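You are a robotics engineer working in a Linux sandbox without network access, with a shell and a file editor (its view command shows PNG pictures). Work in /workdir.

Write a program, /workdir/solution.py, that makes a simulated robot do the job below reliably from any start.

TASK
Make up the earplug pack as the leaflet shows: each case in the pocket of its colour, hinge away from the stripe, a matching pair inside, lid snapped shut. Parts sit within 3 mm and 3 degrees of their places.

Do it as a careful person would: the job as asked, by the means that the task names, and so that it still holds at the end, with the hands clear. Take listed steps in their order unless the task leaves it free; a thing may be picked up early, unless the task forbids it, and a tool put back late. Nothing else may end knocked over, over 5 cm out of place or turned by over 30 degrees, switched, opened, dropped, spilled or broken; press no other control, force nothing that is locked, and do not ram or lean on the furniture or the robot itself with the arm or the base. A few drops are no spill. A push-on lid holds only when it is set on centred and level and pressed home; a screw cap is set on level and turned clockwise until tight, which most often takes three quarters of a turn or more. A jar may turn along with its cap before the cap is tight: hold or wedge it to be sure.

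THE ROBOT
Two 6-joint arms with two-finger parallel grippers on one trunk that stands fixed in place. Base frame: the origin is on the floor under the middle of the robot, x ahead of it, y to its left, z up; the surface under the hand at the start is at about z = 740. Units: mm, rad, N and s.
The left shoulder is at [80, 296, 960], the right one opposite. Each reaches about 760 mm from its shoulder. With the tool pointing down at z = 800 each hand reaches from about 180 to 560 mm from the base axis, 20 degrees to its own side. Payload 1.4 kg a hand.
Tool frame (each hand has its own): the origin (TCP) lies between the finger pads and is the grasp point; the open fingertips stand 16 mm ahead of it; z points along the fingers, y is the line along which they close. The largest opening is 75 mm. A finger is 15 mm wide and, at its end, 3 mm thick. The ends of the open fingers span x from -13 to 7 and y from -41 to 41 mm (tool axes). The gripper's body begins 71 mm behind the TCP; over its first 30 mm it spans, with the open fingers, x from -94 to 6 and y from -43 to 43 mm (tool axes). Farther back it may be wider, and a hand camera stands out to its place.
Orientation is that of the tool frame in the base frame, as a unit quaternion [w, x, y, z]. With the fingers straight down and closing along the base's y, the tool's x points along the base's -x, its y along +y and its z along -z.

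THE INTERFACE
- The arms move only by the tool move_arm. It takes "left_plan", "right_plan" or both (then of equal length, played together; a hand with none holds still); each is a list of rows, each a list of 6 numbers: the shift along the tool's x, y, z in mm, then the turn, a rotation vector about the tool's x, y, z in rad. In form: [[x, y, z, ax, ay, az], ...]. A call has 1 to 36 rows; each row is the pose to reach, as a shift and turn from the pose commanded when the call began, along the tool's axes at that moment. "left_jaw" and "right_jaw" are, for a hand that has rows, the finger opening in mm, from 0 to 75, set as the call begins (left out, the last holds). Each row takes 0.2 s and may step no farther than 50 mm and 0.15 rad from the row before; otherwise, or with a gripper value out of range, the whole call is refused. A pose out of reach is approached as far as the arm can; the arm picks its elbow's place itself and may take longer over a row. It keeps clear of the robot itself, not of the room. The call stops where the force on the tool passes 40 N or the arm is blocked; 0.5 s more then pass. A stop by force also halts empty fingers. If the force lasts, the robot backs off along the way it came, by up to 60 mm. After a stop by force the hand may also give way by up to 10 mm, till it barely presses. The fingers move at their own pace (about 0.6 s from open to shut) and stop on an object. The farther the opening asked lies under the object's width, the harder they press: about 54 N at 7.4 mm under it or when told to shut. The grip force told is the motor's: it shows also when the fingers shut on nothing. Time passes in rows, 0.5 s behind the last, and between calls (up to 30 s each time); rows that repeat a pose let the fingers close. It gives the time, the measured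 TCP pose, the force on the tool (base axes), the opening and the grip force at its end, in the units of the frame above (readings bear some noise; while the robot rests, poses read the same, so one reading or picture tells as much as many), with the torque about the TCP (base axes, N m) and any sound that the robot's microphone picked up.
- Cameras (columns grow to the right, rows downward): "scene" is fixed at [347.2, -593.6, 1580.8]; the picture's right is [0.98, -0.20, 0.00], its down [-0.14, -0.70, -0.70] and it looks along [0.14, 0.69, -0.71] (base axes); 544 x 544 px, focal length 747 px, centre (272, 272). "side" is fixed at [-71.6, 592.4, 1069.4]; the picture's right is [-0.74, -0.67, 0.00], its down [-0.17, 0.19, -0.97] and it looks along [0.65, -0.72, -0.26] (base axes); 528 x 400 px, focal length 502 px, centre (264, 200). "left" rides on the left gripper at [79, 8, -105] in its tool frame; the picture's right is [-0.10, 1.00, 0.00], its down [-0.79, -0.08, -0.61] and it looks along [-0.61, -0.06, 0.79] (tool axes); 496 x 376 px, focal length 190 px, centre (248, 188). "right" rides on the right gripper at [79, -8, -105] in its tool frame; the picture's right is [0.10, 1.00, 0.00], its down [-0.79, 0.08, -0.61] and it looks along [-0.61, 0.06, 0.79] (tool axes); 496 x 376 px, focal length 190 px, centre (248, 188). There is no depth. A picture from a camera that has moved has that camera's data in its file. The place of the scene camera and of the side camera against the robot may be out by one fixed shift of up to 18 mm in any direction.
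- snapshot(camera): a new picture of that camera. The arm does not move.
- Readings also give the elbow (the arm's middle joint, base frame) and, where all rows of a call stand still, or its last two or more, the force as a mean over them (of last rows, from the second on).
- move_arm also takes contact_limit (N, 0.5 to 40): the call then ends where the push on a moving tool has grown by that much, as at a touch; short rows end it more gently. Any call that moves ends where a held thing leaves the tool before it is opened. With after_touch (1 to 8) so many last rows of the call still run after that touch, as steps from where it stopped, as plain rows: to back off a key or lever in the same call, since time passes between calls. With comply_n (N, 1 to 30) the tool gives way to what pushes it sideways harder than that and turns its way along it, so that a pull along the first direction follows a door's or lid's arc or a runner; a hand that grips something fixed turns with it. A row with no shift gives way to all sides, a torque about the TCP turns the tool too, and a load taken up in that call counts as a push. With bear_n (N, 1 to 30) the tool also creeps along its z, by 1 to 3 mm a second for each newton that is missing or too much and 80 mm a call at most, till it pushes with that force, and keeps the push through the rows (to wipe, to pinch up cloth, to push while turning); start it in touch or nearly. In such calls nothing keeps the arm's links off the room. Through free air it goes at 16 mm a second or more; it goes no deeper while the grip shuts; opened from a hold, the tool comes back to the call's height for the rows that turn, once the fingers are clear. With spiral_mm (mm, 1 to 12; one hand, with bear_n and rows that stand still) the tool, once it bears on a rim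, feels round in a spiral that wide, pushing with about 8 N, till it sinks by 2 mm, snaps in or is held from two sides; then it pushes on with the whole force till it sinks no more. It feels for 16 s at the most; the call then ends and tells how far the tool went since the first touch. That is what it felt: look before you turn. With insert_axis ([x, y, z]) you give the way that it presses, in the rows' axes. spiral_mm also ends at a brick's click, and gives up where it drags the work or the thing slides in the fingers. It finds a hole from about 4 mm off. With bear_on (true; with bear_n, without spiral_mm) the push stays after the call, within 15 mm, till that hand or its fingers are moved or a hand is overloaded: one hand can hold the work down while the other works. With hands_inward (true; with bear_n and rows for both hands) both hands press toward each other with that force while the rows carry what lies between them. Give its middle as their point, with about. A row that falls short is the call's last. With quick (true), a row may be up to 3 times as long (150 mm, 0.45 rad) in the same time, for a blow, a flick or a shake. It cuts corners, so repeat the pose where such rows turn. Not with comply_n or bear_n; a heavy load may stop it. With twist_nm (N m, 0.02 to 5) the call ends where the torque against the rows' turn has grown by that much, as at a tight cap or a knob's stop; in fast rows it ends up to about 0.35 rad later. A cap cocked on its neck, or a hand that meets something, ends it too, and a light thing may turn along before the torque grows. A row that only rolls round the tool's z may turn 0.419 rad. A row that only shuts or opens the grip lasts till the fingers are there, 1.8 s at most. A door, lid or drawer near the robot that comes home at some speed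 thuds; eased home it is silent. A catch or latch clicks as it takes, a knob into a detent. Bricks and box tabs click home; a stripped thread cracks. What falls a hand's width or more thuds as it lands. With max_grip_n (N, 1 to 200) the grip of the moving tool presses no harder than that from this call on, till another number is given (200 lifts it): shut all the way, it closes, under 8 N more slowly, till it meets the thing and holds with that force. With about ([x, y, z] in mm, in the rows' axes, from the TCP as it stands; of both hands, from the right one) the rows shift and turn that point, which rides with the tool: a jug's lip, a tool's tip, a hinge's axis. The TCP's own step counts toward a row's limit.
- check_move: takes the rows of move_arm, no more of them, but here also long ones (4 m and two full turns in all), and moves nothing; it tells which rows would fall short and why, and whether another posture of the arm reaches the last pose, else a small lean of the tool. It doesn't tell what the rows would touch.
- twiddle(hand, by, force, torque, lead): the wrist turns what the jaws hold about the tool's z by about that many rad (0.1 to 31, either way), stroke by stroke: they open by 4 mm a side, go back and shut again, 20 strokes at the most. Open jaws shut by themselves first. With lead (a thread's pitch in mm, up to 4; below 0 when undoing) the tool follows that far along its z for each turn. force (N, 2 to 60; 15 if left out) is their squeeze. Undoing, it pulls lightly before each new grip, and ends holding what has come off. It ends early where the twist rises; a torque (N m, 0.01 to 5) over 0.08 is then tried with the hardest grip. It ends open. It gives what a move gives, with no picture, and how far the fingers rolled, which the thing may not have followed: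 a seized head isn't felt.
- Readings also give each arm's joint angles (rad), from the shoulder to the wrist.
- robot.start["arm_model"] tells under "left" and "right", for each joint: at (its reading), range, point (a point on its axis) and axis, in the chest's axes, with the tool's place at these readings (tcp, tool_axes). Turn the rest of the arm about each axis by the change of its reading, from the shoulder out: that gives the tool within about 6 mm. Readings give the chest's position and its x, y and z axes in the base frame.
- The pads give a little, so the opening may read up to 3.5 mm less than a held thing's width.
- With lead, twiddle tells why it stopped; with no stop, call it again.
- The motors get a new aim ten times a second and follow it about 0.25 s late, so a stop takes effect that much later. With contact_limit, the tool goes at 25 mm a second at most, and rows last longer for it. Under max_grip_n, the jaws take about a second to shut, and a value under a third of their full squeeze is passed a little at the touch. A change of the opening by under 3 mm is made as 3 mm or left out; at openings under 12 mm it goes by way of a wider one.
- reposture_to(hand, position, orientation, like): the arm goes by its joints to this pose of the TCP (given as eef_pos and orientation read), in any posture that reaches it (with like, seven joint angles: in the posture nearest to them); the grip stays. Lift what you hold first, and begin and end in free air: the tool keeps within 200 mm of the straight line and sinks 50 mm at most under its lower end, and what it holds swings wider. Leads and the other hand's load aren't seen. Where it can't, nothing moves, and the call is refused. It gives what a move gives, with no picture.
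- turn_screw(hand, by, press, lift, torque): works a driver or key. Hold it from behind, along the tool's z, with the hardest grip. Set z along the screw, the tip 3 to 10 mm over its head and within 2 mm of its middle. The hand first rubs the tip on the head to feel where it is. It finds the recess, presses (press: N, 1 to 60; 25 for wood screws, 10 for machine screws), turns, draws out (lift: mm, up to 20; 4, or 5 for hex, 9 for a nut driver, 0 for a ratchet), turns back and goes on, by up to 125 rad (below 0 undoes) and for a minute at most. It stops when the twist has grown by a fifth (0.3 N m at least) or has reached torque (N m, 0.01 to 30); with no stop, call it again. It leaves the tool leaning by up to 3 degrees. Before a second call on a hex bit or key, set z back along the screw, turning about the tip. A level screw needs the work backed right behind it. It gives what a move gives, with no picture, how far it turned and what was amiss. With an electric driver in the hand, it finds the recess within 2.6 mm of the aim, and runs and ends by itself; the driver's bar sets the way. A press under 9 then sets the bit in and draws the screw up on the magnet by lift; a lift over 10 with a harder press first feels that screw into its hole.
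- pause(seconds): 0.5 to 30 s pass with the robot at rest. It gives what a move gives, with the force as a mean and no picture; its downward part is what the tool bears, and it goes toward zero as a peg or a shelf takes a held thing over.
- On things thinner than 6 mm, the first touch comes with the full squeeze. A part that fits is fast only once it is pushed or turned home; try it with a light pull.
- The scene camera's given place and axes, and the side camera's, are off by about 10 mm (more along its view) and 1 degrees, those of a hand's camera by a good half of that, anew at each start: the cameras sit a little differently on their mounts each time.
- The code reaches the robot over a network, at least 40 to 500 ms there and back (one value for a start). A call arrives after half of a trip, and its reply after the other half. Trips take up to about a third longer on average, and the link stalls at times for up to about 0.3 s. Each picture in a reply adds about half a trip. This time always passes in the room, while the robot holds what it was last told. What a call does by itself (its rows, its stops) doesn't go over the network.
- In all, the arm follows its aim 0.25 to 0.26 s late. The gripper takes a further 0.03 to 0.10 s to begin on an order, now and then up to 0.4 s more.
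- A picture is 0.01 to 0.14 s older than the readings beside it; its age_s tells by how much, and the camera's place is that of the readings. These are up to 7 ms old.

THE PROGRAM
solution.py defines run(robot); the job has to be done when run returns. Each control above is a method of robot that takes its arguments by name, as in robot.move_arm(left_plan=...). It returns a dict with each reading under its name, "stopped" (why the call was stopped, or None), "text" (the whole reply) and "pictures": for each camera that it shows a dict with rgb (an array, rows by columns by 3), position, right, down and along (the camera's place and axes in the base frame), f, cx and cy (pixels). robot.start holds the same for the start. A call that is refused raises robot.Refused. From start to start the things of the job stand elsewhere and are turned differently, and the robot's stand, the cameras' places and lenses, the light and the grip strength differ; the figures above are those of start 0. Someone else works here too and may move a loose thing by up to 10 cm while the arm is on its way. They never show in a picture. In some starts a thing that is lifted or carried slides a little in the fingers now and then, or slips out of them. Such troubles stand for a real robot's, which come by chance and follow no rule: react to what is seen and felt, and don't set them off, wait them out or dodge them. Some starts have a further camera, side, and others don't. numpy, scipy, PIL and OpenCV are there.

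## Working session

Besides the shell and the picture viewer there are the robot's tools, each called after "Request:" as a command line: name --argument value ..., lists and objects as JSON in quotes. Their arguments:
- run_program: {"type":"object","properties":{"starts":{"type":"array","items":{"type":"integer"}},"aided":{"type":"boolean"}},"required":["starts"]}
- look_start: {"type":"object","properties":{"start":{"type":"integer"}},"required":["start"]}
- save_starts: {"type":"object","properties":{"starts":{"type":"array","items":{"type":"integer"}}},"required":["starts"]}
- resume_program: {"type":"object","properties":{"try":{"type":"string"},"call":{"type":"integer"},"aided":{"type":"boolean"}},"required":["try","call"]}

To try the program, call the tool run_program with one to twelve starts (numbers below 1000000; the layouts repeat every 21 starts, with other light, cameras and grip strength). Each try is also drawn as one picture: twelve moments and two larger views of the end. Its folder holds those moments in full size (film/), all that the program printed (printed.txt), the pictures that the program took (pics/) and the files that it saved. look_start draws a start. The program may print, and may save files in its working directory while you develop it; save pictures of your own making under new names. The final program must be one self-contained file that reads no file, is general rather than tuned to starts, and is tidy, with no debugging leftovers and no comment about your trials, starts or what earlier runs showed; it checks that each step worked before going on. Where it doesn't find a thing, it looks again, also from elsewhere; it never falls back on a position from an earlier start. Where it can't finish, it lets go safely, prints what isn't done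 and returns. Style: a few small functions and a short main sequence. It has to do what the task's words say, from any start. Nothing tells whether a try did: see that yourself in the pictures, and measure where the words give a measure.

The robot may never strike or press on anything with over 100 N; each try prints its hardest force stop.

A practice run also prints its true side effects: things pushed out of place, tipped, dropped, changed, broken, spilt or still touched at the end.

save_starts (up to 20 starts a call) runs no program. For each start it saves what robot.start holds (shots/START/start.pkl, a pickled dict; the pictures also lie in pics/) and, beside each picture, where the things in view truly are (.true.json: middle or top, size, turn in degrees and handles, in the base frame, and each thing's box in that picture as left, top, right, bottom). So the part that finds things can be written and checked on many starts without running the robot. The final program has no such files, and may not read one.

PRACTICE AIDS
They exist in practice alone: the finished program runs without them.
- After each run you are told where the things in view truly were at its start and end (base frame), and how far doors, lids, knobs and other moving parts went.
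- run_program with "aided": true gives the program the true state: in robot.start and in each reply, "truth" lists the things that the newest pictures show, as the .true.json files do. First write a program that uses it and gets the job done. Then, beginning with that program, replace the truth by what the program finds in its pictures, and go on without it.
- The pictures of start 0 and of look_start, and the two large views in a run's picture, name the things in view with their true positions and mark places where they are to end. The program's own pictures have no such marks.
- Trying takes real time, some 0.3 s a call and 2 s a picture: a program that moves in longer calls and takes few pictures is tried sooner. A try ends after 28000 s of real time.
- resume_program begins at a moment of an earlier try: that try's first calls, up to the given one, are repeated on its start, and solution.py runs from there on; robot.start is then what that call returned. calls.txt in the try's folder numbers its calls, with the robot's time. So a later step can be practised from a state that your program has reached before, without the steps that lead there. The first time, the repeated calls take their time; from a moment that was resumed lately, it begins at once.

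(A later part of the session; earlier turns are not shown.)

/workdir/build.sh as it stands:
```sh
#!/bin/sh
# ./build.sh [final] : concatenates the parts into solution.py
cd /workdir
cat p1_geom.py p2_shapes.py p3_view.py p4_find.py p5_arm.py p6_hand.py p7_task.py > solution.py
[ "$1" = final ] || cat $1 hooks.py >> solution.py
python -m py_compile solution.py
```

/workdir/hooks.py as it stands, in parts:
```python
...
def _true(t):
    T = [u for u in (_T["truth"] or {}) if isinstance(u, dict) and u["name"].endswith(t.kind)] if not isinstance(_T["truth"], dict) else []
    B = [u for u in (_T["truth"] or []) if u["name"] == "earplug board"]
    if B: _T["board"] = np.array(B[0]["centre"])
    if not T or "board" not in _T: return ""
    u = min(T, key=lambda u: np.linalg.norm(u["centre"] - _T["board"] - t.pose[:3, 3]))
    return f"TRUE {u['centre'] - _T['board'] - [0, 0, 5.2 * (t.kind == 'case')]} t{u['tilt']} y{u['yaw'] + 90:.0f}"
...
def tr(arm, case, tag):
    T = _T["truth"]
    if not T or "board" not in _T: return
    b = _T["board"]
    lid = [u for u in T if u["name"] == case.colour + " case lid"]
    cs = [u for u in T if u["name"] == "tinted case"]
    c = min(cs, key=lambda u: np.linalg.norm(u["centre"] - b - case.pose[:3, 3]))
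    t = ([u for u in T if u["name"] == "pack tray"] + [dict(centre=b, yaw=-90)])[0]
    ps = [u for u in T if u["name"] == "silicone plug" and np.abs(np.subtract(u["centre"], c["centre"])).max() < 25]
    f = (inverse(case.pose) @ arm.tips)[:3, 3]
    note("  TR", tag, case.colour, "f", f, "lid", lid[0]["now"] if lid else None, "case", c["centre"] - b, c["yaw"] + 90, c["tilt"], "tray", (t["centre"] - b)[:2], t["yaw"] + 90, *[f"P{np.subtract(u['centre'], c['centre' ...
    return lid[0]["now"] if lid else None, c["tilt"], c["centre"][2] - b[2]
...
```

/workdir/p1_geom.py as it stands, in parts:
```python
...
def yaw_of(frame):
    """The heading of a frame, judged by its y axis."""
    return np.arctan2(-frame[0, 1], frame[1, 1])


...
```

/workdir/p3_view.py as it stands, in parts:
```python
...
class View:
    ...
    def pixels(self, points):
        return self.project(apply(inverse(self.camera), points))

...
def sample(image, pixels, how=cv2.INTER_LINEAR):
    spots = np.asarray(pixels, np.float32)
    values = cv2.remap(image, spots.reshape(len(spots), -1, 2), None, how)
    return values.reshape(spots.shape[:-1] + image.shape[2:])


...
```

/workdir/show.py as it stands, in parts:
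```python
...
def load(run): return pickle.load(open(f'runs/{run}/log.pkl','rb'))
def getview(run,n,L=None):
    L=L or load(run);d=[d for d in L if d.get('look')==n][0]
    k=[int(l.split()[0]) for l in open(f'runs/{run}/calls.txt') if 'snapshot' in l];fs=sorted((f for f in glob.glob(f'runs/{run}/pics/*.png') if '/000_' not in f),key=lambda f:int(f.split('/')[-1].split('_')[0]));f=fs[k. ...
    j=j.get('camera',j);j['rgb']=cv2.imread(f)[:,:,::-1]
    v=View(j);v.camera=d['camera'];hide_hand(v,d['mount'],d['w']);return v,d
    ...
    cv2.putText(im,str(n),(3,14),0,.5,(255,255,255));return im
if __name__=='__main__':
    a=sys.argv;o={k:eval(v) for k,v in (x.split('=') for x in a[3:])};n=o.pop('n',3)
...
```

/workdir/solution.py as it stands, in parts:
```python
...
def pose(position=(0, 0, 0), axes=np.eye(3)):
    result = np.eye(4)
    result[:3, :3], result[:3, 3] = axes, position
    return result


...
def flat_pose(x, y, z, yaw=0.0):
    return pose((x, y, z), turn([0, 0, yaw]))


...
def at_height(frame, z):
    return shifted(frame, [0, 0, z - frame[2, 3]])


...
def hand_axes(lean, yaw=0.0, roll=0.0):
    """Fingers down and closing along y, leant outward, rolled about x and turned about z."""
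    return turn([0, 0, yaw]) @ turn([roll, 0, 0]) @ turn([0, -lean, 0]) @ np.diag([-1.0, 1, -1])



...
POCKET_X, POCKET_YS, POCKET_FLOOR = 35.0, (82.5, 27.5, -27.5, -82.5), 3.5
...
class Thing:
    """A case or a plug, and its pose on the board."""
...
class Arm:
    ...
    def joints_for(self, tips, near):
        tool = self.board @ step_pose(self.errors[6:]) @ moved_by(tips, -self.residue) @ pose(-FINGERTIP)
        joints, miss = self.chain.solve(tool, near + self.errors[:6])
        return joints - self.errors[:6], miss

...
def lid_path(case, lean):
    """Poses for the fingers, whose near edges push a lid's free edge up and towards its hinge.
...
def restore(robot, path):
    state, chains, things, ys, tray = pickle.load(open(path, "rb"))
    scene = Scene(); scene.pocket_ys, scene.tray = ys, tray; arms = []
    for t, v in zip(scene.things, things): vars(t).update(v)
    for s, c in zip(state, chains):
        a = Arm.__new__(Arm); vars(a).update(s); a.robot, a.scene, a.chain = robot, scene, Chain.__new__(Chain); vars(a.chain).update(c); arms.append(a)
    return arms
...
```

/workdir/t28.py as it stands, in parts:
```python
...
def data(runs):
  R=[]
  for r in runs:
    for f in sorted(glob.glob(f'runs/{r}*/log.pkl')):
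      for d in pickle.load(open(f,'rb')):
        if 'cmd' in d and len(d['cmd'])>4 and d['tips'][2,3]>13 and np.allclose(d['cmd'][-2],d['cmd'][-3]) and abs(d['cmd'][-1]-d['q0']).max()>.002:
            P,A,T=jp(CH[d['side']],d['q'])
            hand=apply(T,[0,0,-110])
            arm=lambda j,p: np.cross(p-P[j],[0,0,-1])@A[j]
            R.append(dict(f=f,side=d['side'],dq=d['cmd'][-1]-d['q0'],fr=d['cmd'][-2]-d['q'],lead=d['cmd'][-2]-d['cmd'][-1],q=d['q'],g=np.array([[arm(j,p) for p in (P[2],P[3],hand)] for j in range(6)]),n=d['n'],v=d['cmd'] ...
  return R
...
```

View /workdir/start0/pics/000_scene.png

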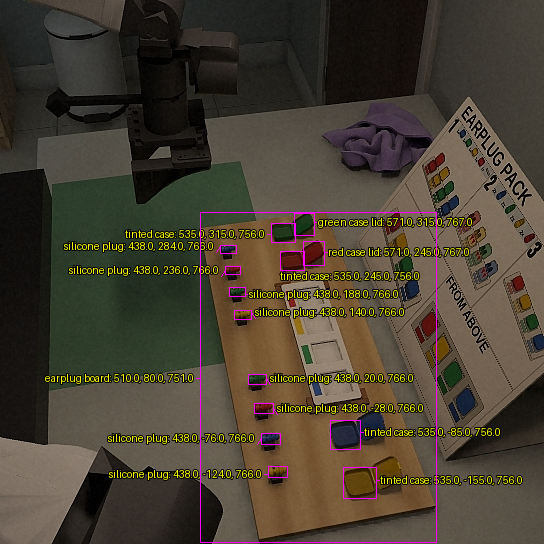

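```bash
cd /workdir
cat > off.py <<'E'
"""offline arms from a checkpoint"""
import os,sys
os.chdir('/tmp');src=open('/workdir/solution.py').read();exec(compile(src,'solution.py','exec'));os.chdir('/workdir')
import glob
def arms_at(run,n=None):
    fs=sorted(glob.glob(f'runs/{run}/state*.pkl'),key=lambda f:int(f.split('state')[-1][:-4]))
    return restore(None,fs[0] if n is None else f'runs/{run}/state{n}.pkl')
def elbow(a,T):
    j,m=a.joints_for(T,np.array([0,0.6,1.5,0.7,1.57,0]));return j[2] if m<.5 else 0
E
./build.sh; cat > t35.py <<'E'
from off import *
np.set_printoptions(precision=2)
for run in ('025_start21','025_start20','025_start31','025_start25'):
    A=arms_at(run);print(run,A[0].board[:2,3])
    for y in POCKET_YS:
        P=flat_pose(35,y,3.5)
        print('  ',y,*[f"{a.side[0]}: plug{np.array([elbow(a,pose((27,y,16),hand_axes(np.radians(l)))) for l in (21,26,31,36)])} lid{np.array([elbow(a,lid_path(Thing('case','red',P),np.radians(l))[0]) for l in (30,34,38,42,46)])}" for a in A])
A=arms_at('025_start31',377) if os.path.exists('runs/025_start31/state377.pkl') else None
a=A[1];case=a.scene.cases['green'];print(a.joints)
for l in (30,34,38):
    p=lid_path(case,np.radians(l));print(l,elbow(a,p[0]),elbow(a,at_height(p[0],64)),a.joints_for(at_height(p[0],64),a.joints))
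E
ls runs/025_start31/state3*; python t35.py
```

```text
runs/025_start31/state344.pkl
runs/025_start31/state361.pkl
runs/025_start31/state377.pkl
025_start21 [525.  65.]
   82.5 l: plug[1.44 1.58 1.71 1.83] lid[1.18 1.3  1.41 1.51 1.6 ] r: plug[0 0 0 0] lid[0 0 0 0 0]
   27.5 l: plug[1.3  1.45 1.58 1.7 ] lid[1.01 1.15 1.27 1.38 1.48] r: plug[0 0 0 0] lid[0 0 0 0 0]
   -27.5 l: plug[1.08 1.25 1.4  1.53] lid[0.71 0.91 1.06 1.19 1.3 ] r: plug[0.   0.   0.   0.74] lid[0 0 0 0 0]
   -82.5 l: plug[0.73 0.97 1.15 1.3 ] lid[0.   0.34 0.71 0.89 1.03] r: plug[0.   0.72 0.96 1.15] lid[0.   0.   0.   0.58 0.8 ]
025_start20 [520.  25.]
   82.5 l: plug[1.26 1.42 1.55 1.68] lid[0.96 1.11 1.24 1.35 1.45] r: plug[0 0 0 0] lid[0 0 0 0 0]
   27.5 l: plug[1.05 1.23 1.38 1.51] lid[0.65 0.87 1.02 1.15 1.27] r: plug[0.   0.   0.59 0.87] lid[0 0 0 0 0]
   -27.5 l: plug[0.69 0.94 1.13 1.28] lid[0.   0.   0.65 0.85 1.  ] r: plug[0.5  0.85 1.06 1.22] lid[0.   0.   0.44 0.74 0.91]
   -82.5 l: plug[0.   0.   0.72 0.95] lid[0.   0.   0.   0.   0.48] r: plug[0.96 1.15 1.32 1.45] lid[0.38 0.74 0.93 1.07 1.2 ]
025_start31 [530. -35.]
   82.5 l: plug[1.1  1.27 1.41 1.54] lid[0.73 0.93 1.08 1.2  1.31] r: plug[0.   0.   0.59 0.86] lid[0 0 0 0 0]
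   27.5 l: plug[0.77 1.   1.18 1.32] lid[0.   0.45 0.75 0.92 1.06] r: plug[0.57 0.87 1.07 1.23] lid[0.   0.   0.54 0.78 0.95]
   -27.5 l: plug[0.   0.47 0.81 1.01] lid[0.   0.   0.   0.   0.63] r: plug[1.01 1.19 1.34 1.48] lid[0.56 0.81 0.98 1.12 1.23]
   -82.5 l: plug[0 0 0 0] lid[0 0 0 0 0] r: plug[1.24 1.4  1.53 1.66] lid[0.93 1.09 1.22 1.33 1.43]
025_start25 [515. -80.]
   82.5 l: plug[0.78 1.01 1.18 1.33] lid[0.   0.45 0.75 0.93 1.06] r: plug[0.43 0.81 1.02 1.18] lid[0.   0.   0.36 0.71 0.88]
   27.5 l: plug[0.   0.5  0.83 1.03] lid[0.   0.   0.   0.   0.64] r: plug[0.96 1.15 1.31 1.44] lid[0.43 0.75 0.93 1.07 1.19]
   -27.5 l: plug[0.   0.   0.   0.31] lid[0 0 0 0 0] r: plug[1.21 1.36 1.5  1.63] lid[0.89 1.05 1.18 1.3  1.4 ]
   -82.5 l: plug[0 0 0 0] lid[0 0 0 0 0] r: plug[1.37 1.52 1.65 1.77] lid[1.09 1.23 1.34 1.45 1.54]
[-0.13 -0.02  1.96  0.97  1.56 -0.16]
30 0.5796479603546701 0 (array([0.48, 1.36, 0.3 , 1.01, 1.8 , 0.39]), np.float64(22.36187106312503))
34 0.8247443820777864 0.7175042996570954 (array([0.48, 1.14, 0.72, 0.7 , 1.83, 0.38]), np.float64(0.010199404037450555))
38 0.9926513993600803 0.9195194884025283 (array([0.49, 1.05, 0.92, 0.52, 1.87, 0.37]), np.float64(0.00041985663116322506))
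```

```bash
cd /workdir && grep -c SET_DOWN runs/025*/log.txt | cut -d/ -f2,3 | tr '\n' ' '; grep -A22 "SET_DOWN .* plug" runs/025_start27/log.txt | cut -c1-150 | head -24; cat > t36.py <<'E'
from show import *
# colour of green things vs mat in survey views
for s in (20,22,23,24,26,28,29,31):
    run=f'025_start{s}';L=load(run);n=[d['look'] for d in L if 'look' in d][1]
    v,d=getview(run,n,L)
    soft=cv2.GaussianBlur(v.rgb,(0,0),.7)+3
    def col(p):
        c=sample(soft,v.pixels(np.array(p,float))).mean(0);return f'({np.log(c[0]/c[1]):.2f},{np.log(c[2]/c[1]):.2f},{c.max():.0f})'
    print(s,'plug',col([(-72+x,108,18) for x in(-8,-4,0,4)]),'case',col([(25,235,4),(20,230,4)]),'mat',col([(-150,100,-11),(-160,60,-11)]),'edge',col([(-113,y,-11) for y in (20,60,100)]),col([(-118,y,-11) for y in (20,60,100)]))
E
python t36.py; grep "spot green plug" runs/025*/log.txt | awk '$NF<0.8' | cut -c10-100
```

```text
025_start20/log.txt:0 025_start21/log.txt:1 025_start22/log.txt:2 025_start23/log.txt:0 025_start24/log.txt:2 025_start25/log.txt:0 025_start26/log.txt:0 025_start27/log.txt:1 025_start28/log.txt:1 025_start29/log.txt:1 025_start30/log.txt:1 025_start31/log.txt:1 SET_DOWN right yellow plug (-8.6,0.0,4.3|r0.0 p-27.4 y-0.0) (-55.0,0.0,5.7|r0.0 p-0.0 y-0.0)
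 207 r 7r (-80.9,-204.3,41.9|r0.4 p27.5 y0.3) dq[  0 -73 -30 103   0   0] miss[ 2 -1  0  2  0  0] w10.4 F[0 1 0] 
 208 r 15r (-64.7,-1.2,42.0|r-0.0 p27.3 y-0.1) dq[ 400  430 -755  418  162  381] miss[ 2  2 -3 -1  1 -1] w10.4 F[-1 -1  0] 
 209 r 9r (-66.3,-1.8,6.8|r-0.4 p27.3 y-0.0) dq[  3  58  36 -96   1   0] miss[-1  1 -9  2 -4  0] w10.4 F[ 2  2 -1] 
 210 r 5r (-67.0,-2.2,6.3|r-0.5 p27.3 y0.0) dq[0 2 0 0 0 0] miss[-1  2 -2  0 -2  0] w10.4 F[2 1 0] 
 211 r 3r (-67.0,-2.2,6.3|r-0.5 p27.3 y0.0) dq[0 0 0 0 0 0] miss[0 0 0 0 0 0] w14.4 F[ 3  3 -1] 
 212 r 7r (-65.0,-0.2,13.1|r0.0 p27.9 y0.0) dq[  0 -16   0   0   0   0] miss[ 0 -2  0  0  0  0] w14.4 F[ 2  3 -1] 
 213 r 7r (-66.0,-1.4,40.7|r-0.2 p27.7 y-0.1) dq[ -1 -48 -34  83   0  -1] miss[ 0 -1 -1 -3  0 -1] w14.4 F[4 4 0] 
 214 r 20r (-170.5,-360.3,179.6|r-0.0 p9.9 y0.0) dq[-858 -763  530  423 -333 -801] miss[ 1  1  1 -3 -1  1] w14.4 F[0 0 0] 
PICK left yellow plug (-8.5,0.0,-0.8|r0.0 p33.0 y-0.0)
 215 l 23r (-64.8,0.1,41.5|r-0.2 p32.7 y-0.2) dq[ 886  525  -72 -745  394  905] miss[ 1  2 -5  2  7  2] w20.5 F[1 1 1] 
 216 look (-63.6,0.3,42.8|r-0.2 p32.8 y-0.3) jump[1.2 0.2 1.2] sh 0.85 chi 2.0 tray[0.5 0.1] c1.2
       yellow plug (-57.3,-4.0,5.7|r0.0 p0.0 y-1.1) d[-2.3 -4.  -0. ] lid 147 sh 0.89 ov 0.75 TRUE [-58.  -4.   6.] t0 y0
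 217 l 9r (-65.2,-5.4,8.2|r-0.1 p33.1 y-1.1) dq[  12   85   31 -116    4   -2] miss[-2  3  6 -6  0  0] w20.5 F[ 4 -3  0] 
 218 look (-65.3,-5.5,8.1|r-0.1 p33.0 y-1.1) jump[-0.1 -0.1 -0.1] sh 0.75 chi 1.6 tray[0.5 0.1] c1.3
       yellow plug (-56.4,-4.0,5.7|r0.0 p0.0 y-1.4) d[ 0.9  0.  -0. ] lid 147 sh 0.94 ov 0.59 TRUE [-58.  -4.   6.] t0 y0
 219 l 6r (-64.7,-3.9,7.5|r0.3 p33.2 y-0.9) dq[0 7 0 0 5 0] miss[ 0  5  0  0 -4  0] w20.5 F[-1  2  0] 
 220 look (-64.6,-4.4,8.2|r0.2 p33.3 y-0.9) jump[ 0.1 -0.5  0.7] sh 0.73 chi 1.8 tray[0.5 0.1] c1.1
       yellow plug (-55.7,-4.2,5.7|r0.0 p0.0 y0.2) d[ 1.7 -0.2 -0. ] lid 147 sh 0.94 ov 0.58 TRUE [-58.  -4.   6.] t0 y0
 221 l 6r (-65.3,-3.0,6.2|r0.3 p33.0 y-0.9) dq[ 0  7  0  0 -3  0] miss[ 2  4 -2  0 -1  0] w20.5 F[ 1 -1  0] 
 222 look (-65.4,-4.0,6.5|r0.3 p33.0 y-1.0) jump[-0.2 -1.   0.3] sh 0.74 chi 1.8 tray[0.5 0.1] c1.0
       yellow plug (-55.8,-4.1,5.7|r0.0 p0.0 y-0.2) d[ 1.5 -0.1 -0. ] lid 147 sh 0.87 ov 0.50 TRUE [-58.  -4.   6.] t0 y0
 223 l 6r (-65.4,-4.2,6.0|r-0.9 p32.0 y-1.3) dq[-13   0   0   0 -34  -5] miss[-1  1  0  0 -2 -1] w20.5 F[ 1 -2  0] 
20 plug (-0.60,-0.57,64) case (-0.50,-0.66,61) mat (nan,nan,0) edge (-0.19,-0.33,8) (nan,nan,0)
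22 plug (-0.72,-0.57,99) case (-0.56,-0.62,91) mat (nan,nan,0) edge (-0.25,-0.30,97) (-0.27,-0.31,107)
23 plug (-0.66,-0.57,74) case (-0.55,-0.65,71) mat (nan,nan,0) edge (nan,nan,0) (nan,nan,0)
24 plug (-0.65,-0.60,88) case (-0.52,-0.66,83) mat (nan,nan,0) edge (-0.23,-0.34,57) (-0.23,-0.33,32)
26 plug (-0.63,-0.55,88) case (-0.55,-0.63,87) mat (nan,nan,0) edge (nan,nan,0) (nan,nan,0)
28 plug (-0.72,-0.52,104) case (-0.58,-0.58,95) mat (nan,nan,0) edge (-0.27,-0.24,68) (-0.27,-0.25,40)
29 plug (-0.73,-0.60,71) case (-0.57,-0.62,72) mat (nan,nan,0) edge (-0.25,-0.30,25) (nan,nan,0)
31 plug (-0.73,-0.65,68) case (-0.55,-0.68,67) mat (nan,nan,0) edge (-0.25,-0.34,63) (-0.26,-0.35,71)
start22/log.txt:       spot green plug (-114.0,129.9,-5.3|r-0.0 p0.0 y-84.8) 0.40
start22/log.txt:       spot green plug (-114.0,129.9,-5.3|r-0.0 p0.0 y-84.8) 0.40
start23/log.txt:       spot green plug (-114.4,12.1,-5.3|r-0.0 p-0.0 y-86.5) 0.60
start23/log.txt:       spot green plug (-114.4,12.1,-5.3|r-0.0 p-0.0 y-86.5) 0.60
start24/log.txt:       spot green plug (-114.5,24.9,-5.3|r0.0 p-0.0 y87.2) 0.31
start25/log.txt:       spot green plug (-114.8,3.0,-5.3|r0.0 p-0.0 y-92.6) 0.30
start28/log.txt:       spot green plug (-114.3,23.7,-5.3|r0.0 p-0.0 y85.4) 0.29
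start29/log.txt:       spot green plug (-114.3,26.8,-5.3|r0.0 p0.0 y85.5) 0.43
start29/log.txt:       spot green plug (-114.3,26.8,-5.3|r0.0 p0.0 y85.5) 0.43
start30/log.txt:       spot green plug (-114.2,132.9,-5.3|r0.0 p-0.0 y86.7) 0.42
start30/log.txt:       spot green plug (-114.2,132.9,-5.3|r0.0 p-0.0 y86.7) 0.42
start30/log.txt:       spot green plug (-120.1,-2.7,-5.3|r-0.0 p0.0 y-4.4) 0.44/workdir/t36.py:8: RuntimeWarning: invalid value encountered in scalar divide
  c=sample(soft,v.pixels(np.array(p,float))).mean(0);return f'({np.log(c[0]/c[1]):.2f},{np.log(c[2]/c[1]):.2f},{c.max():.0f})'
```

```bash
cd /workdir && for s in 20 22 26 31; do echo == $s; python pl.py 025_start$s | cut -c1-420; done
```

```text
== 20
3 144: y1 x-3 0° r45; | 165: y2 x-3 -1° r45; y-10 x1 0°; | 336: y2 x-3 -1° r45; y-9 x2 0°; L-0 | 343: y2 x-3 -1° r45; y-9 x1 1°; L-0 | 357: y2 x-3 -1° r45; y-9 x1 1°; | 360: y2 x-3 -1° r45; y-9 x1 1°; L-0 | 374: y2 x-3 -1° r45; y-9 x1 1°; | 414: y2 x-3 0° r45; y-9 x2 1°; | 419: y2 x-3 0° r45; y-9 x2 1°; L-0 | 425: y2 x-3 0° r45; y-9 x2 1°;
2 188: y8 x-3 -1°; | 213: y8 x-3 -1°; y-7 x-3 2°; | 336: y9 x-3 -1°; y-6 x-3 3°; | 347: y8 x-3 0°; y-6 x-2 4°; | 355: y8 x-2 0°; y-6 x-2 5°; | 372: y8 x-3 0°; y-6 x-2 6°; L-0 | 402: y8 x-3 0°; y-6 x-2 6°; | 405: y8 x-3 0°; y-6 x-2 6°; L-0 | 414: y8 x-2 1°; y-6 x-2 7°; | 419: y8 x-2 1°; y-6 x-2 7°; L-0 | 429: y8 x-2 1°; y-6 x-2 7°; | 431: y8 x-2 1°; y-6 x-2 7°; L-0 | 434: y8 x-2 1°; y-6 x-2 7°;
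1 240: y9 x-3 0°; | 269: y9 x-3 0°; y-7 x-1 0°; | 336: y8 x-3 0°; y-7 x-1 1°; | 343: y8 x-3 0°; y-6 x-1 2°; | 355: y8 x-3 0°; y-6 x-1 3°; | 400: y8 x-4 0°; y-7 x-1 4°; L-0 | 414: y8 x-3 1°; y-6 x0 4°; L-0 | 419: y8 x-3 1°; y-6 x0 4°; | 421: y8 x-3 1°; y-6 x0 4°; L-0 | 423: y8 x-3 1°; y-6 x0 4°; | 425: y8 x-3 1°; y-6 x0 4°; L-0
0 299: y9 x-3 2°; | 324: y9 x-3 2°; y-7 x-1 0°; | 336: y9 x-3 3°; y-7 x-1 1°; | 343: y9 x-3 3°; y-7 x-1 2°; | 372: y9 x-3 3°; y-7 x-1 3°; | 414: y8 x-3 4°; y-7 x0 3°; L-0 | 419: y8 x-3 4°; y-7 x0 3°; | 429: y8 x-3 4°; y-7 x0 3°; L-0
== 22
3 176: y7 x-1 4°; | 197: y7 x-1 4°; y-9 x-3 -1°; | 389: y7 x-1 3°; y-8 x-3 -3°; L-0 | 413: y7 x-1 3°; y-8 x-3 -3°; | 452: y7 x-1 3°; y-8 x-3 -3°; L-0 | 458: y7 x-1 3°; y-8 x-3 -3°;
2 222: y9 x-3 1°; | 246: y9 x-3 1°; y-6 x-1 0°; | 389: y9 x-3 2°; y-7 x-1 2°; | 411: y8 x-3 2°; y-7 x-1 2°; L-0 | 430: y8 x-3 2°; y-7 x-1 2°; | 433: y8 x-3 2°; y-7 x-1 2°; L-0 | 449: y8 x-3 2°; y-7 x-1 2°; | 452: y8 x-3 2°; y-7 x-1 2°; L-0 | 463: y8 x-3 2°; y-7 x-1 2°; | 465: y8 x-3 2°; y-7 x-1 2°; L-0 | 467: y8 x-3 2°; y-7 x-1 2°;
1 266: y7 x1 0° r18; | 298: y7 x-2 0°; y-6 x-1 1°; | 389: y7 x-3 0°; y-6 x-1 2°; | 411: y7 x-3 1°; y-6 x-2 5°; | 428: y7 x-2 1°; y-6 x-1 6°; L-0 | 452: y7 x-2 1°; y-6 x-1 6°; | 454: y7 x-2 1°; y-6 x-1 6°; L-0 | 456: y7 x-2 1°; y-6 x-1 6°; | 458: y7 x-2 1°; y-6 x-1 6°; L-0
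0 343: y6 x-2 0°; | 372: y6 x-2 0°; y-9 x-1 0°; | 389: y6 x-2 1°; y-9 x-1 -1°; | 411: y6 x-2 2°; y-8 x-1 -2°; | 428: y7 x-2 3°; y-8 x-1 -1°; | 447: y7 x-2 4°; y-7 x-1 0°; L-0 | 452: y7 x-2 4°; y-7 x-1 0°; | 463: y7 x-2 4°; y-7 x-1 0°; L-0
== 26
3 148: y2 x-1 2° r45; | 175: y7 x-2 5°; y-9 x-1 0°; | 222: y7 x-2 6°; y-9 x-1 -2°; | 227: y8 x-2 5°; y-8 x-1 -3°; | 305: y7 x-2 6°; y-9 x-1 -3°; | 348: y8 x-2 6°; y-9 x-1 -4°; L-0 | 355: y8 x-2 6°; y-9 x-1 -4°; | 358: y8 x-2 6°; y-9 x-1 -4°; L-0 | 360: y8 x-2 6°; y-9 x-1 -4°; | 363: y8 x-2 6°; y-9 x-1 -4°; L-0 | 372: y7 x-2 5°; y-9 x-1 -4°; L-0 | 374: y7 x-2 5°; y-9 x-1 -4°; | 411: y8 x-2 6°; y-9 x-1 -4°; | 416: y8 x
2 202: y2 x-1 2° r45; | 222: y3 x-1 3° r45; | 227: y3 x-2 5° r45; y-9 x-1 1°; | 305: y9 x-2 4° r2; y-9 x-1 0° r2; | 311: y8 x-2 5°; y-8 x-1 0°; | 348: y3 x-1 6° r45; y-9 x0 2°; | 372: y3 x-2 4° r45; y-9 x-1 0°; L-0 | 397: y3 x-2 4° r45; y-9 x-1 0°; | 400: y3 x-2 4° r45; y-9 x-1 0°; L-0 | 411: y4 x-2 4° r45; y-9 x-1 0°; | 416: y4 x-2 4° r45; y-9 x-1 0°; L-0 | 426: y4 x-2 4° r45; y-9 x-1 0°;
1 254: y8 x0 1°; | 278: y8 x-1 -2°; y-8 x-2 -2°; | 305: y6 x-1 -1° r22; y-8 x-2 -2°; | 311: y8 x-1 1°; y-8 x-2 -2°; | 348: y8 x0 2°; y-8 x-1 -1°; | 372: y8 x-1 3°; y-8 x-1 -1°; | 395: y7 x0 5°; y-9 x-1 -1°; L-0 | 416: y7 x-1 5°; y-8 x-2 -1°; | 418: y7 x-1 5°; y-8 x-2 -1°; L-0 | 420: y7 x-1 5°; y-8 x-2 -1°; | 422: y7 x-1 5°; y-8 x-2 -1°; L-0
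0 305: y7 x-1 -1° r12; | 311: y7 x-1 12° r45; | 336: y10 x0 7° r45; y-9 x-2 0°; | 348: y10 x-1 8° r45; y-9 x-2 1°; | 372: y10 x0 7° r45; y-9 x-2 -1°; | 411: y10 x-1 8° r45; y-8 x-2 -1°; L-0 | 416: y10 x-1 8° r45; y-8 x-2 -1°; | 426: y10 x-1 8° r45; y-8 x-2 -1°; L-0
== 31
3 144: y6 x-2 0°; | 164: y6 x-3 1°; | 169: y7 x-3 -1°; y-9 x-1 -3°; | 245: y7 x-3 -1°; y-9 x-1 -4°; | 344: y7 x-3 0°; y-9 x-1 -4°; | 359: y7 x-2 0°; y-9 x-1 -4°; L-0 | 377: y7 x-2 0°; y-9 x-1 -4°; | 380: y7 x-2 0°; y-9 x-1 -4°; L-0 | 382: y7 x-2 0°; y-9 x-1 -4°; | 385: y7 x-2 0°; y-9 x-1 -4°; L-0 | 387: y7 x-2 0°; y-9 x-1 -4°; | 390: y7 x-2 0°; y-9 x-1 -4°; L-0 | 392: y7 x-2 0°; y-9 x-1 -4°; | 395: y7 x-2 0°; y-9 x-1
2 192: y6 x-3 0°; | 220: y6 x-3 0°; y-9 x-2 0°; | 245: y6 x-3 0°; y-8 x-2 -1°; | 344: y6 x-3 0°; y-8 x-2 -3°; | 359: y6 x-3 1°; y-8 x-1 -3°; | 375: y6 x-3 0°; y-9 x-1 -4°; L-0 | 382: y6 x-3 0°; y-9 x-1 -4°; | 385: y6 x-3 0°; y-9 x-1 -4°; L-0 | 387: y6 x-3 0°; y-9 x-1 -4°; | 390: y6 x-3 0°; y-9 x-1 -4°; L-0 | 392: y6 x-3 0°; y-9 x-1 -4°; | 395: y6 x-3 0°; y-9 x-1 -4°; L-0 | 397: y6 x-3 0°; y-9 x-1 -4°; | 400: y6 x-3 0
1 240: y5 x1 -3° r13; | 245: y1 x-2 6° r45; | 270: y3 x-2 7° r45; y-8 x2 -1° r25; | 359: y4 x-3 7° r45; y-8 x2 0° r24; | 419: y4 x-3 6° r45; y-8 x0 4° r22;
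0 321: y2 x-3 -2° r45; | 339: y2 x-3 -3° r45; | 344: y3 x-2 -3° r45; y-8 x-1 0°; | 359: y3 x-2 -2° r45; y-8 x-1 0°; | 419: y3 x-2 -2° r45; y-8 x-1 0°; L-0 | 424: y3 x-2 -2° r45; y-8 x-1 0°; | 435: y3 x-2 -2° r45; y-8 x-1 0°; L-0 | 438: y3 x-2 -2° r45; y-8 x-1 0°; | 440: y3 x-2 -2° r45; y-8 x-1 0°; L-0 | 442: y3 x-2 -2° r45; y-8 x-1 0°; | 444: y3 x-2 -2° r45; y-8 x-1 0°; L-0 | 447: y3 x-2 -2° r45; y-8 x-1 0°; | 449: y
```

```bash
cd /workdir && cat > t37.py <<'E'
"""per plug: release state, first state after, end state"""
from show import *
def rel(T,B,y):
    cs=[u for u in T if u['name']=='tinted case' and abs(u['centre'][1]-B[1]-y)<5 and abs(u['centre'][0]-B[0]-35)<5]
    if not cs: return None
    c=cs[0];return [(*np.subtract(u['centre'],c['centre']),u['yaw']+90,u['tilt']) for u in T if u['name']=='silicone plug' and np.abs(np.subtract(u['centre'],c['centre'])[:2]).max()<15 and u['centre'][2]-c['centre'][2]<18]
def table(runs):
  out=[]
  for f in sorted(sum((glob.glob(f'runs/{r}*/log.pkl') for r in runs),[])):
    L=pickle.load(open(f,'rb'));B=[np.array(u['centre']) for d in L for u in d.get('truth') or [] if u['name']=='earplug board'][0]
    looks=[d for d in L if 'look' in d]
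    for i,d in enumerate(L):
        if 'cmd' in d and len(d['cmd'])==3 and 12<d['w']<16 and 15<d['tips'][0,3]<40 and d['tips'][2,3]<24:
            y=min(POCKET_YS,key=lambda y:abs(y-d['tips'][1,3]));s=np.sign(d['tips'][1,3]-y)
            b=rel([l for l in looks if l['look']<d['n']][-1]['truth'],B,y)
            S=[r for r in (rel(l['truth'],B,y) for l in looks if l['look']>d['n']) if r and b and len(r)>=len(b) and max(p[2] for p in r)<5]
            if not S: continue
            pick=lambda r:max(r,key=lambda p:s*p[1])
            out.append(dict(f=f[5:16],n=d['n'],k=len(b),z=d['tips'][2,3],hy=np.degrees(yaw_of(d['tips'])),hr=np.degrees(d['tips'][2,1]),b=pick(b),a=pick(S[0]),e=pick(S[-1]),s=s,y=y))
  return out
if __name__=='__main__':
  T=table(sys.argv[1:])
  for k in(1,2):
    print('plug',k)
    for t in sorted((t for t in T if t['k']==k),key=lambda t:t['z']):
        f=lambda p:'%d,%d,%d°%s'%(p[0],p[1],p[3],' r%d'%p[4] if p[4] else '')
        print(f"z{t['z']:.1f} b{t['b'][0]:.0f},{t['b'][1]:.0f},{t['b'][3]:.0f} >{f(t['a'])} >{f(t['e'])}",end=' | ')
    print()
E
python t37.py 025
```

```text
plug 1
z12.6 b-1,7,1 >-3,1,2° r45 >-3,4,5° r45 | z13.2 b1,5,-3 >-2,1,6° r45 >-3,4,6° r45 | z13.4 b-1,7,-1 >-1,7,12° r45 >-1,10,8° r45 | z13.6 b-1,7,0 >-2,6,3° >-2,7,3° | z14.3 b-2,8,0 >-3,9,0° >-2,8,1° | z14.6 b1,7,-2 >1,7,-2° >0,7,2° | z14.9 b1,8,-1 >-1,8,0° >-2,9,3° | z14.9 b1,8,0 >-2,8,0° >-3,7,1° | z15.1 b0,7,1 >-2,1,4° r45 >-2,8,2° | z15.2 b1,8,-1 >-2,8,0° >-3,9,3° | z15.2 b1,8,-1 >-1,7,4° >-1,7,3° | z15.4 b0,9,-1 >-3,4,4° r45 >-2,4,3° r45 | z15.4 b0,9,0 >-2,8,3° >-1,8,2° | z15.5 b-1,8,-1 >-2,8,4° >-2,8,5° | z15.5 b-2,7,-1 >-3,8,-1° >-2,8,1° | z15.6 b0,7,-1 >-3,7,0° >-4,10,0° | z15.7 b-1,8,0 >-1,8,0° >-1,9,3° | z15.8 b1,8,2 >-1,7,3° >-1,7,2° | z15.8 b1,8,0 >-3,9,2° >-3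,9,-1° | z15.9 b0,6,0 >-1,6,0° >-1,5,2° | z15.9 b1,6,0 >-3,6,1° >-3,10,0° | z15.9 b0,8,1 >-3,9,2° >-3,8,4° | z16.1 b0,8,0 >-3,9,0° >-3,8,1° | z16.2 b1,9,2 >-3,9,1° >-3,8,2° | z16.4 b1,7,-1 >-3,7,-1° >-3,7,1° | z16.4 b0,7,1 >-3,6,0° >-3,6,0° | z16.4 b2,8,0 >0,8,1° >-1,7,5° | z16.4 b-1,7,0 >-2,7,1° >-2,7,2° | z16.4 b2,7,1 >-1,7,1° >-1,5,3° | z16.5 b-1,8,-1 >-3,8,-1° >-2,8,3° | z16.6 b3,6,0 >1,6,0° >1,8,-4° | z16.6 b0,6,-1 >-3,7,2° >-2,8,3° | z16.7 b1,6,0 >-3,5,0° >-3,10,0° | z16.8 b0,6,0 >-2,8,4° >-3,8,5° | z17.0 b0,7,2 >-3,6,1° >-3,9,3° | z17.2 b2,7,0 >1,2,1° r45 >1,4,1° r45 | z17.2 b0,7,1 >-2,6,0° >-2,7,4° | z17.2 b0,6,0 >-2,6,0° >-2,7,0° | z17.4 b-3,6,0 >-3,6,0° >-3,6,0° | z17.7 b1,7,0 >-2,7,0° >-2,7,1° | z17.7 b0,7,0 >-3,7,1° >-2,6,1° | z17.9 b2,7,1 >-1,2,2° r45 >-2,8,6° | z18.4 b2,7,0 >-1,1,0° r45 >-1,3,1° r45 | z18.4 b1,7,0 >-1,2,2° r45 >-2,4,4° r45 | z18.6 b2,8,-3 >-3,2,-2° r45 >-2,3,-2° r45 | z18.9 b0,8,0 >-2,2,2° r45 >-2,5,5° | z19.1 b3,6,0 >-3,1,0° r45 >-3,2,0° r45 | 
plug 2
z13.5 b0,-8,1 >-2,-8,1° >-2,-8,1° | z13.7 b-1,-7,0 >-2,-8,-7° >-2,-8,-5° | z14.4 b0,-9,0 >-2,-9,4° >-2,-8,1° | z14.5 b-1,-8,-1 >-2,-9,-1° >-2,-8,0° | z14.7 b1,-7,0 >-1,-7,0° >0,-6,4° | z14.7 b-1,-9,0 >-2,-9,0° >-2,-8,0° | z15.0 b0,-9,-1 >-1,-9,-3° >-1,-9,-4° | z15.1 b-2,-8,0 >-4,-9,-2° >-2,-9,-2° | z15.3 b-1,-8,1 >-2,-8,1° >-2,-7,2° | z15.3 b-2,-6,-1 >-3,-6,0° >-2,-6,4° | z15.4 b-1,-7,0 >-2,-7,0° >-1,-7,2° | z15.6 b-1,-8,0 >-3,-8,-1° >-2,-7,3° | z15.7 b-1,-7,0 >-2,-8,0° >-3,-7,0° | z15.7 b1,-8,1 >0,-7,0° >1,-7,1° | z15.7 b0,-9,1 >-1,-9,3° >-1,-9,1° | z15.7 b0,-8,0 >-2,-9,0° >-2,-8,-1° | z15.8 b1,-8,-2 >0,-8,-2° >0,-9,-1° | z15.9 b1,-6,0 >-1,-6,0° >-1,-7,2° | z16.0 b0,-9,-1 >-3,-10,0° >-2,-10,0° | z16.4 b0,-9,-1 >-2,-9,-1° >-2,-9,0° | z16.4 b3,-9,0 >1,-10,0° >2,-9,1° | z16.5 b1,-10,0 >-1,-8,0°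 >-1,-8,0° | z16.5 b0,-7,0 >-1,-7,0° >-2,-7,2° | z16.5 b1,-9,0 >-1,-9,1° >-1,-9,0° | z16.6 b0,-9,0 >-2,-9,0° >-2,-9,-1° | z16.6 b0,-7,-1 >-1,-7,-1° >-2,-7,-1° | z16.8 b1,-8,0 >-1,-8,0° >0,-9,-1° | z16.8 b-1,-10,-1 >-3,-6,3° >-2,-7,5° | z16.9 b1,-7,0 >-1,-7,0° >0,-7,3° | z16.9 b-1,-7,2 >-3,-7,2° >-2,-6,7° | z16.9 b-2,-8,0 >-3,-9,0° >-3,-9,-1° | z16.9 b1,-8,-1 >-2,-8,-2° >-2,-8,-1° | z17.0 b0,-8,-1 >-3,-9,-1° >-3,-8,-3° | z17.0 b1,-8,-1 >-1,-9,0° >-1,-9,-4° | z17.1 b-2,-7,-2 >-3,-7,-2° >-3,-8,-2° | z17.3 b1,-10,0 >-1,-7,4° >-2,-8,3° | z17.5 b1,-7,1 >-1,-7,0° >-1,-6,2° | z17.5 b2,-9,-1 >2,-8,-1° r25 >0,-8,4° r22 | z17.5 b1,-7,1 >-1,-6,1° >-1,-6,6° | z17.7 b2,-10,0 >3,-8,0° r30 >1,-8,5° r17 | z18.2 b0,-9,0 >-1,-9,0° >-1,-7,0° | z18.3 b1,-7,-1 >-1,-7,0° >-1,-7,2° | z18.6 b0,-8,0 >-2,-8,0° >-2,-8,0° | z18.8 b0,-9,0 >-2,-9,0° >-1,-9,-4° | z19.3 b1,-9,0 >0,-10,0° r45 >-1,-10,0° r45 | z20.0 b0,-7,0 >-2,-7,0° >-2,-7,2° | 
```

```bash
cd /workdir && ls && cat build.sh && wc -l p*.py hooks.py
```

```text
__pycache__
base0.py
base1.py
build.sh
c2.py
cams.pkl
dev.py
e1.py
e10.py
e11.py
e12.py
e13.py
e2.py
e3.py
e4.py
e5.py
e6.py
e7.py
e8.py
e9.py
hooks.py
incase.pkl
kin.py
la.py
lead.py
mont.py
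off.py
old
old_p6.py
p1_geom.py
p2_shapes.py
p3_view.py
p4_find.py
p5_arm.py
p6_hand.py
p7_task.py
pic.py
pics
pl.py
runs
shots
show.py
sm.py
solution.py
start0
t1.py
t10.py
t11.py
t12.py
t13.py
t14.py
t15.py
t2.py
t20.py
t21.py
t22.py
t23.py
t24.py
t25.py
t26.py
t27.py
t28.py
t29.py
t3.py
t30.py
t31.py
t32.py
t33.py
t34.py
t35.py
t36.py
t37.py
t4.py
t5.py
t6.py
t7.py
t8.py
t9.py
tt.py
v
v1.py
#!/bin/sh
# ./build.sh [final] : concatenates the parts into solution.py
cd /workdir
cat p1_geom.py p2_shapes.py p3_view.py p4_find.py p5_arm.py p6_hand.py p7_task.py > solution.py
[ "$1" = final ] || cat $1 hooks.py >> solution.py
python -m py_compile solution.py
   63 p1_geom.py
  109 p2_shapes.py
  198 p3_view.py
  199 p4_find.py
  249 p5_arm.py
  179 p6_hand.py
  225 p7_task.py
    6 pic.py
   21 pl.py
  116 hooks.py
 1365 total
```

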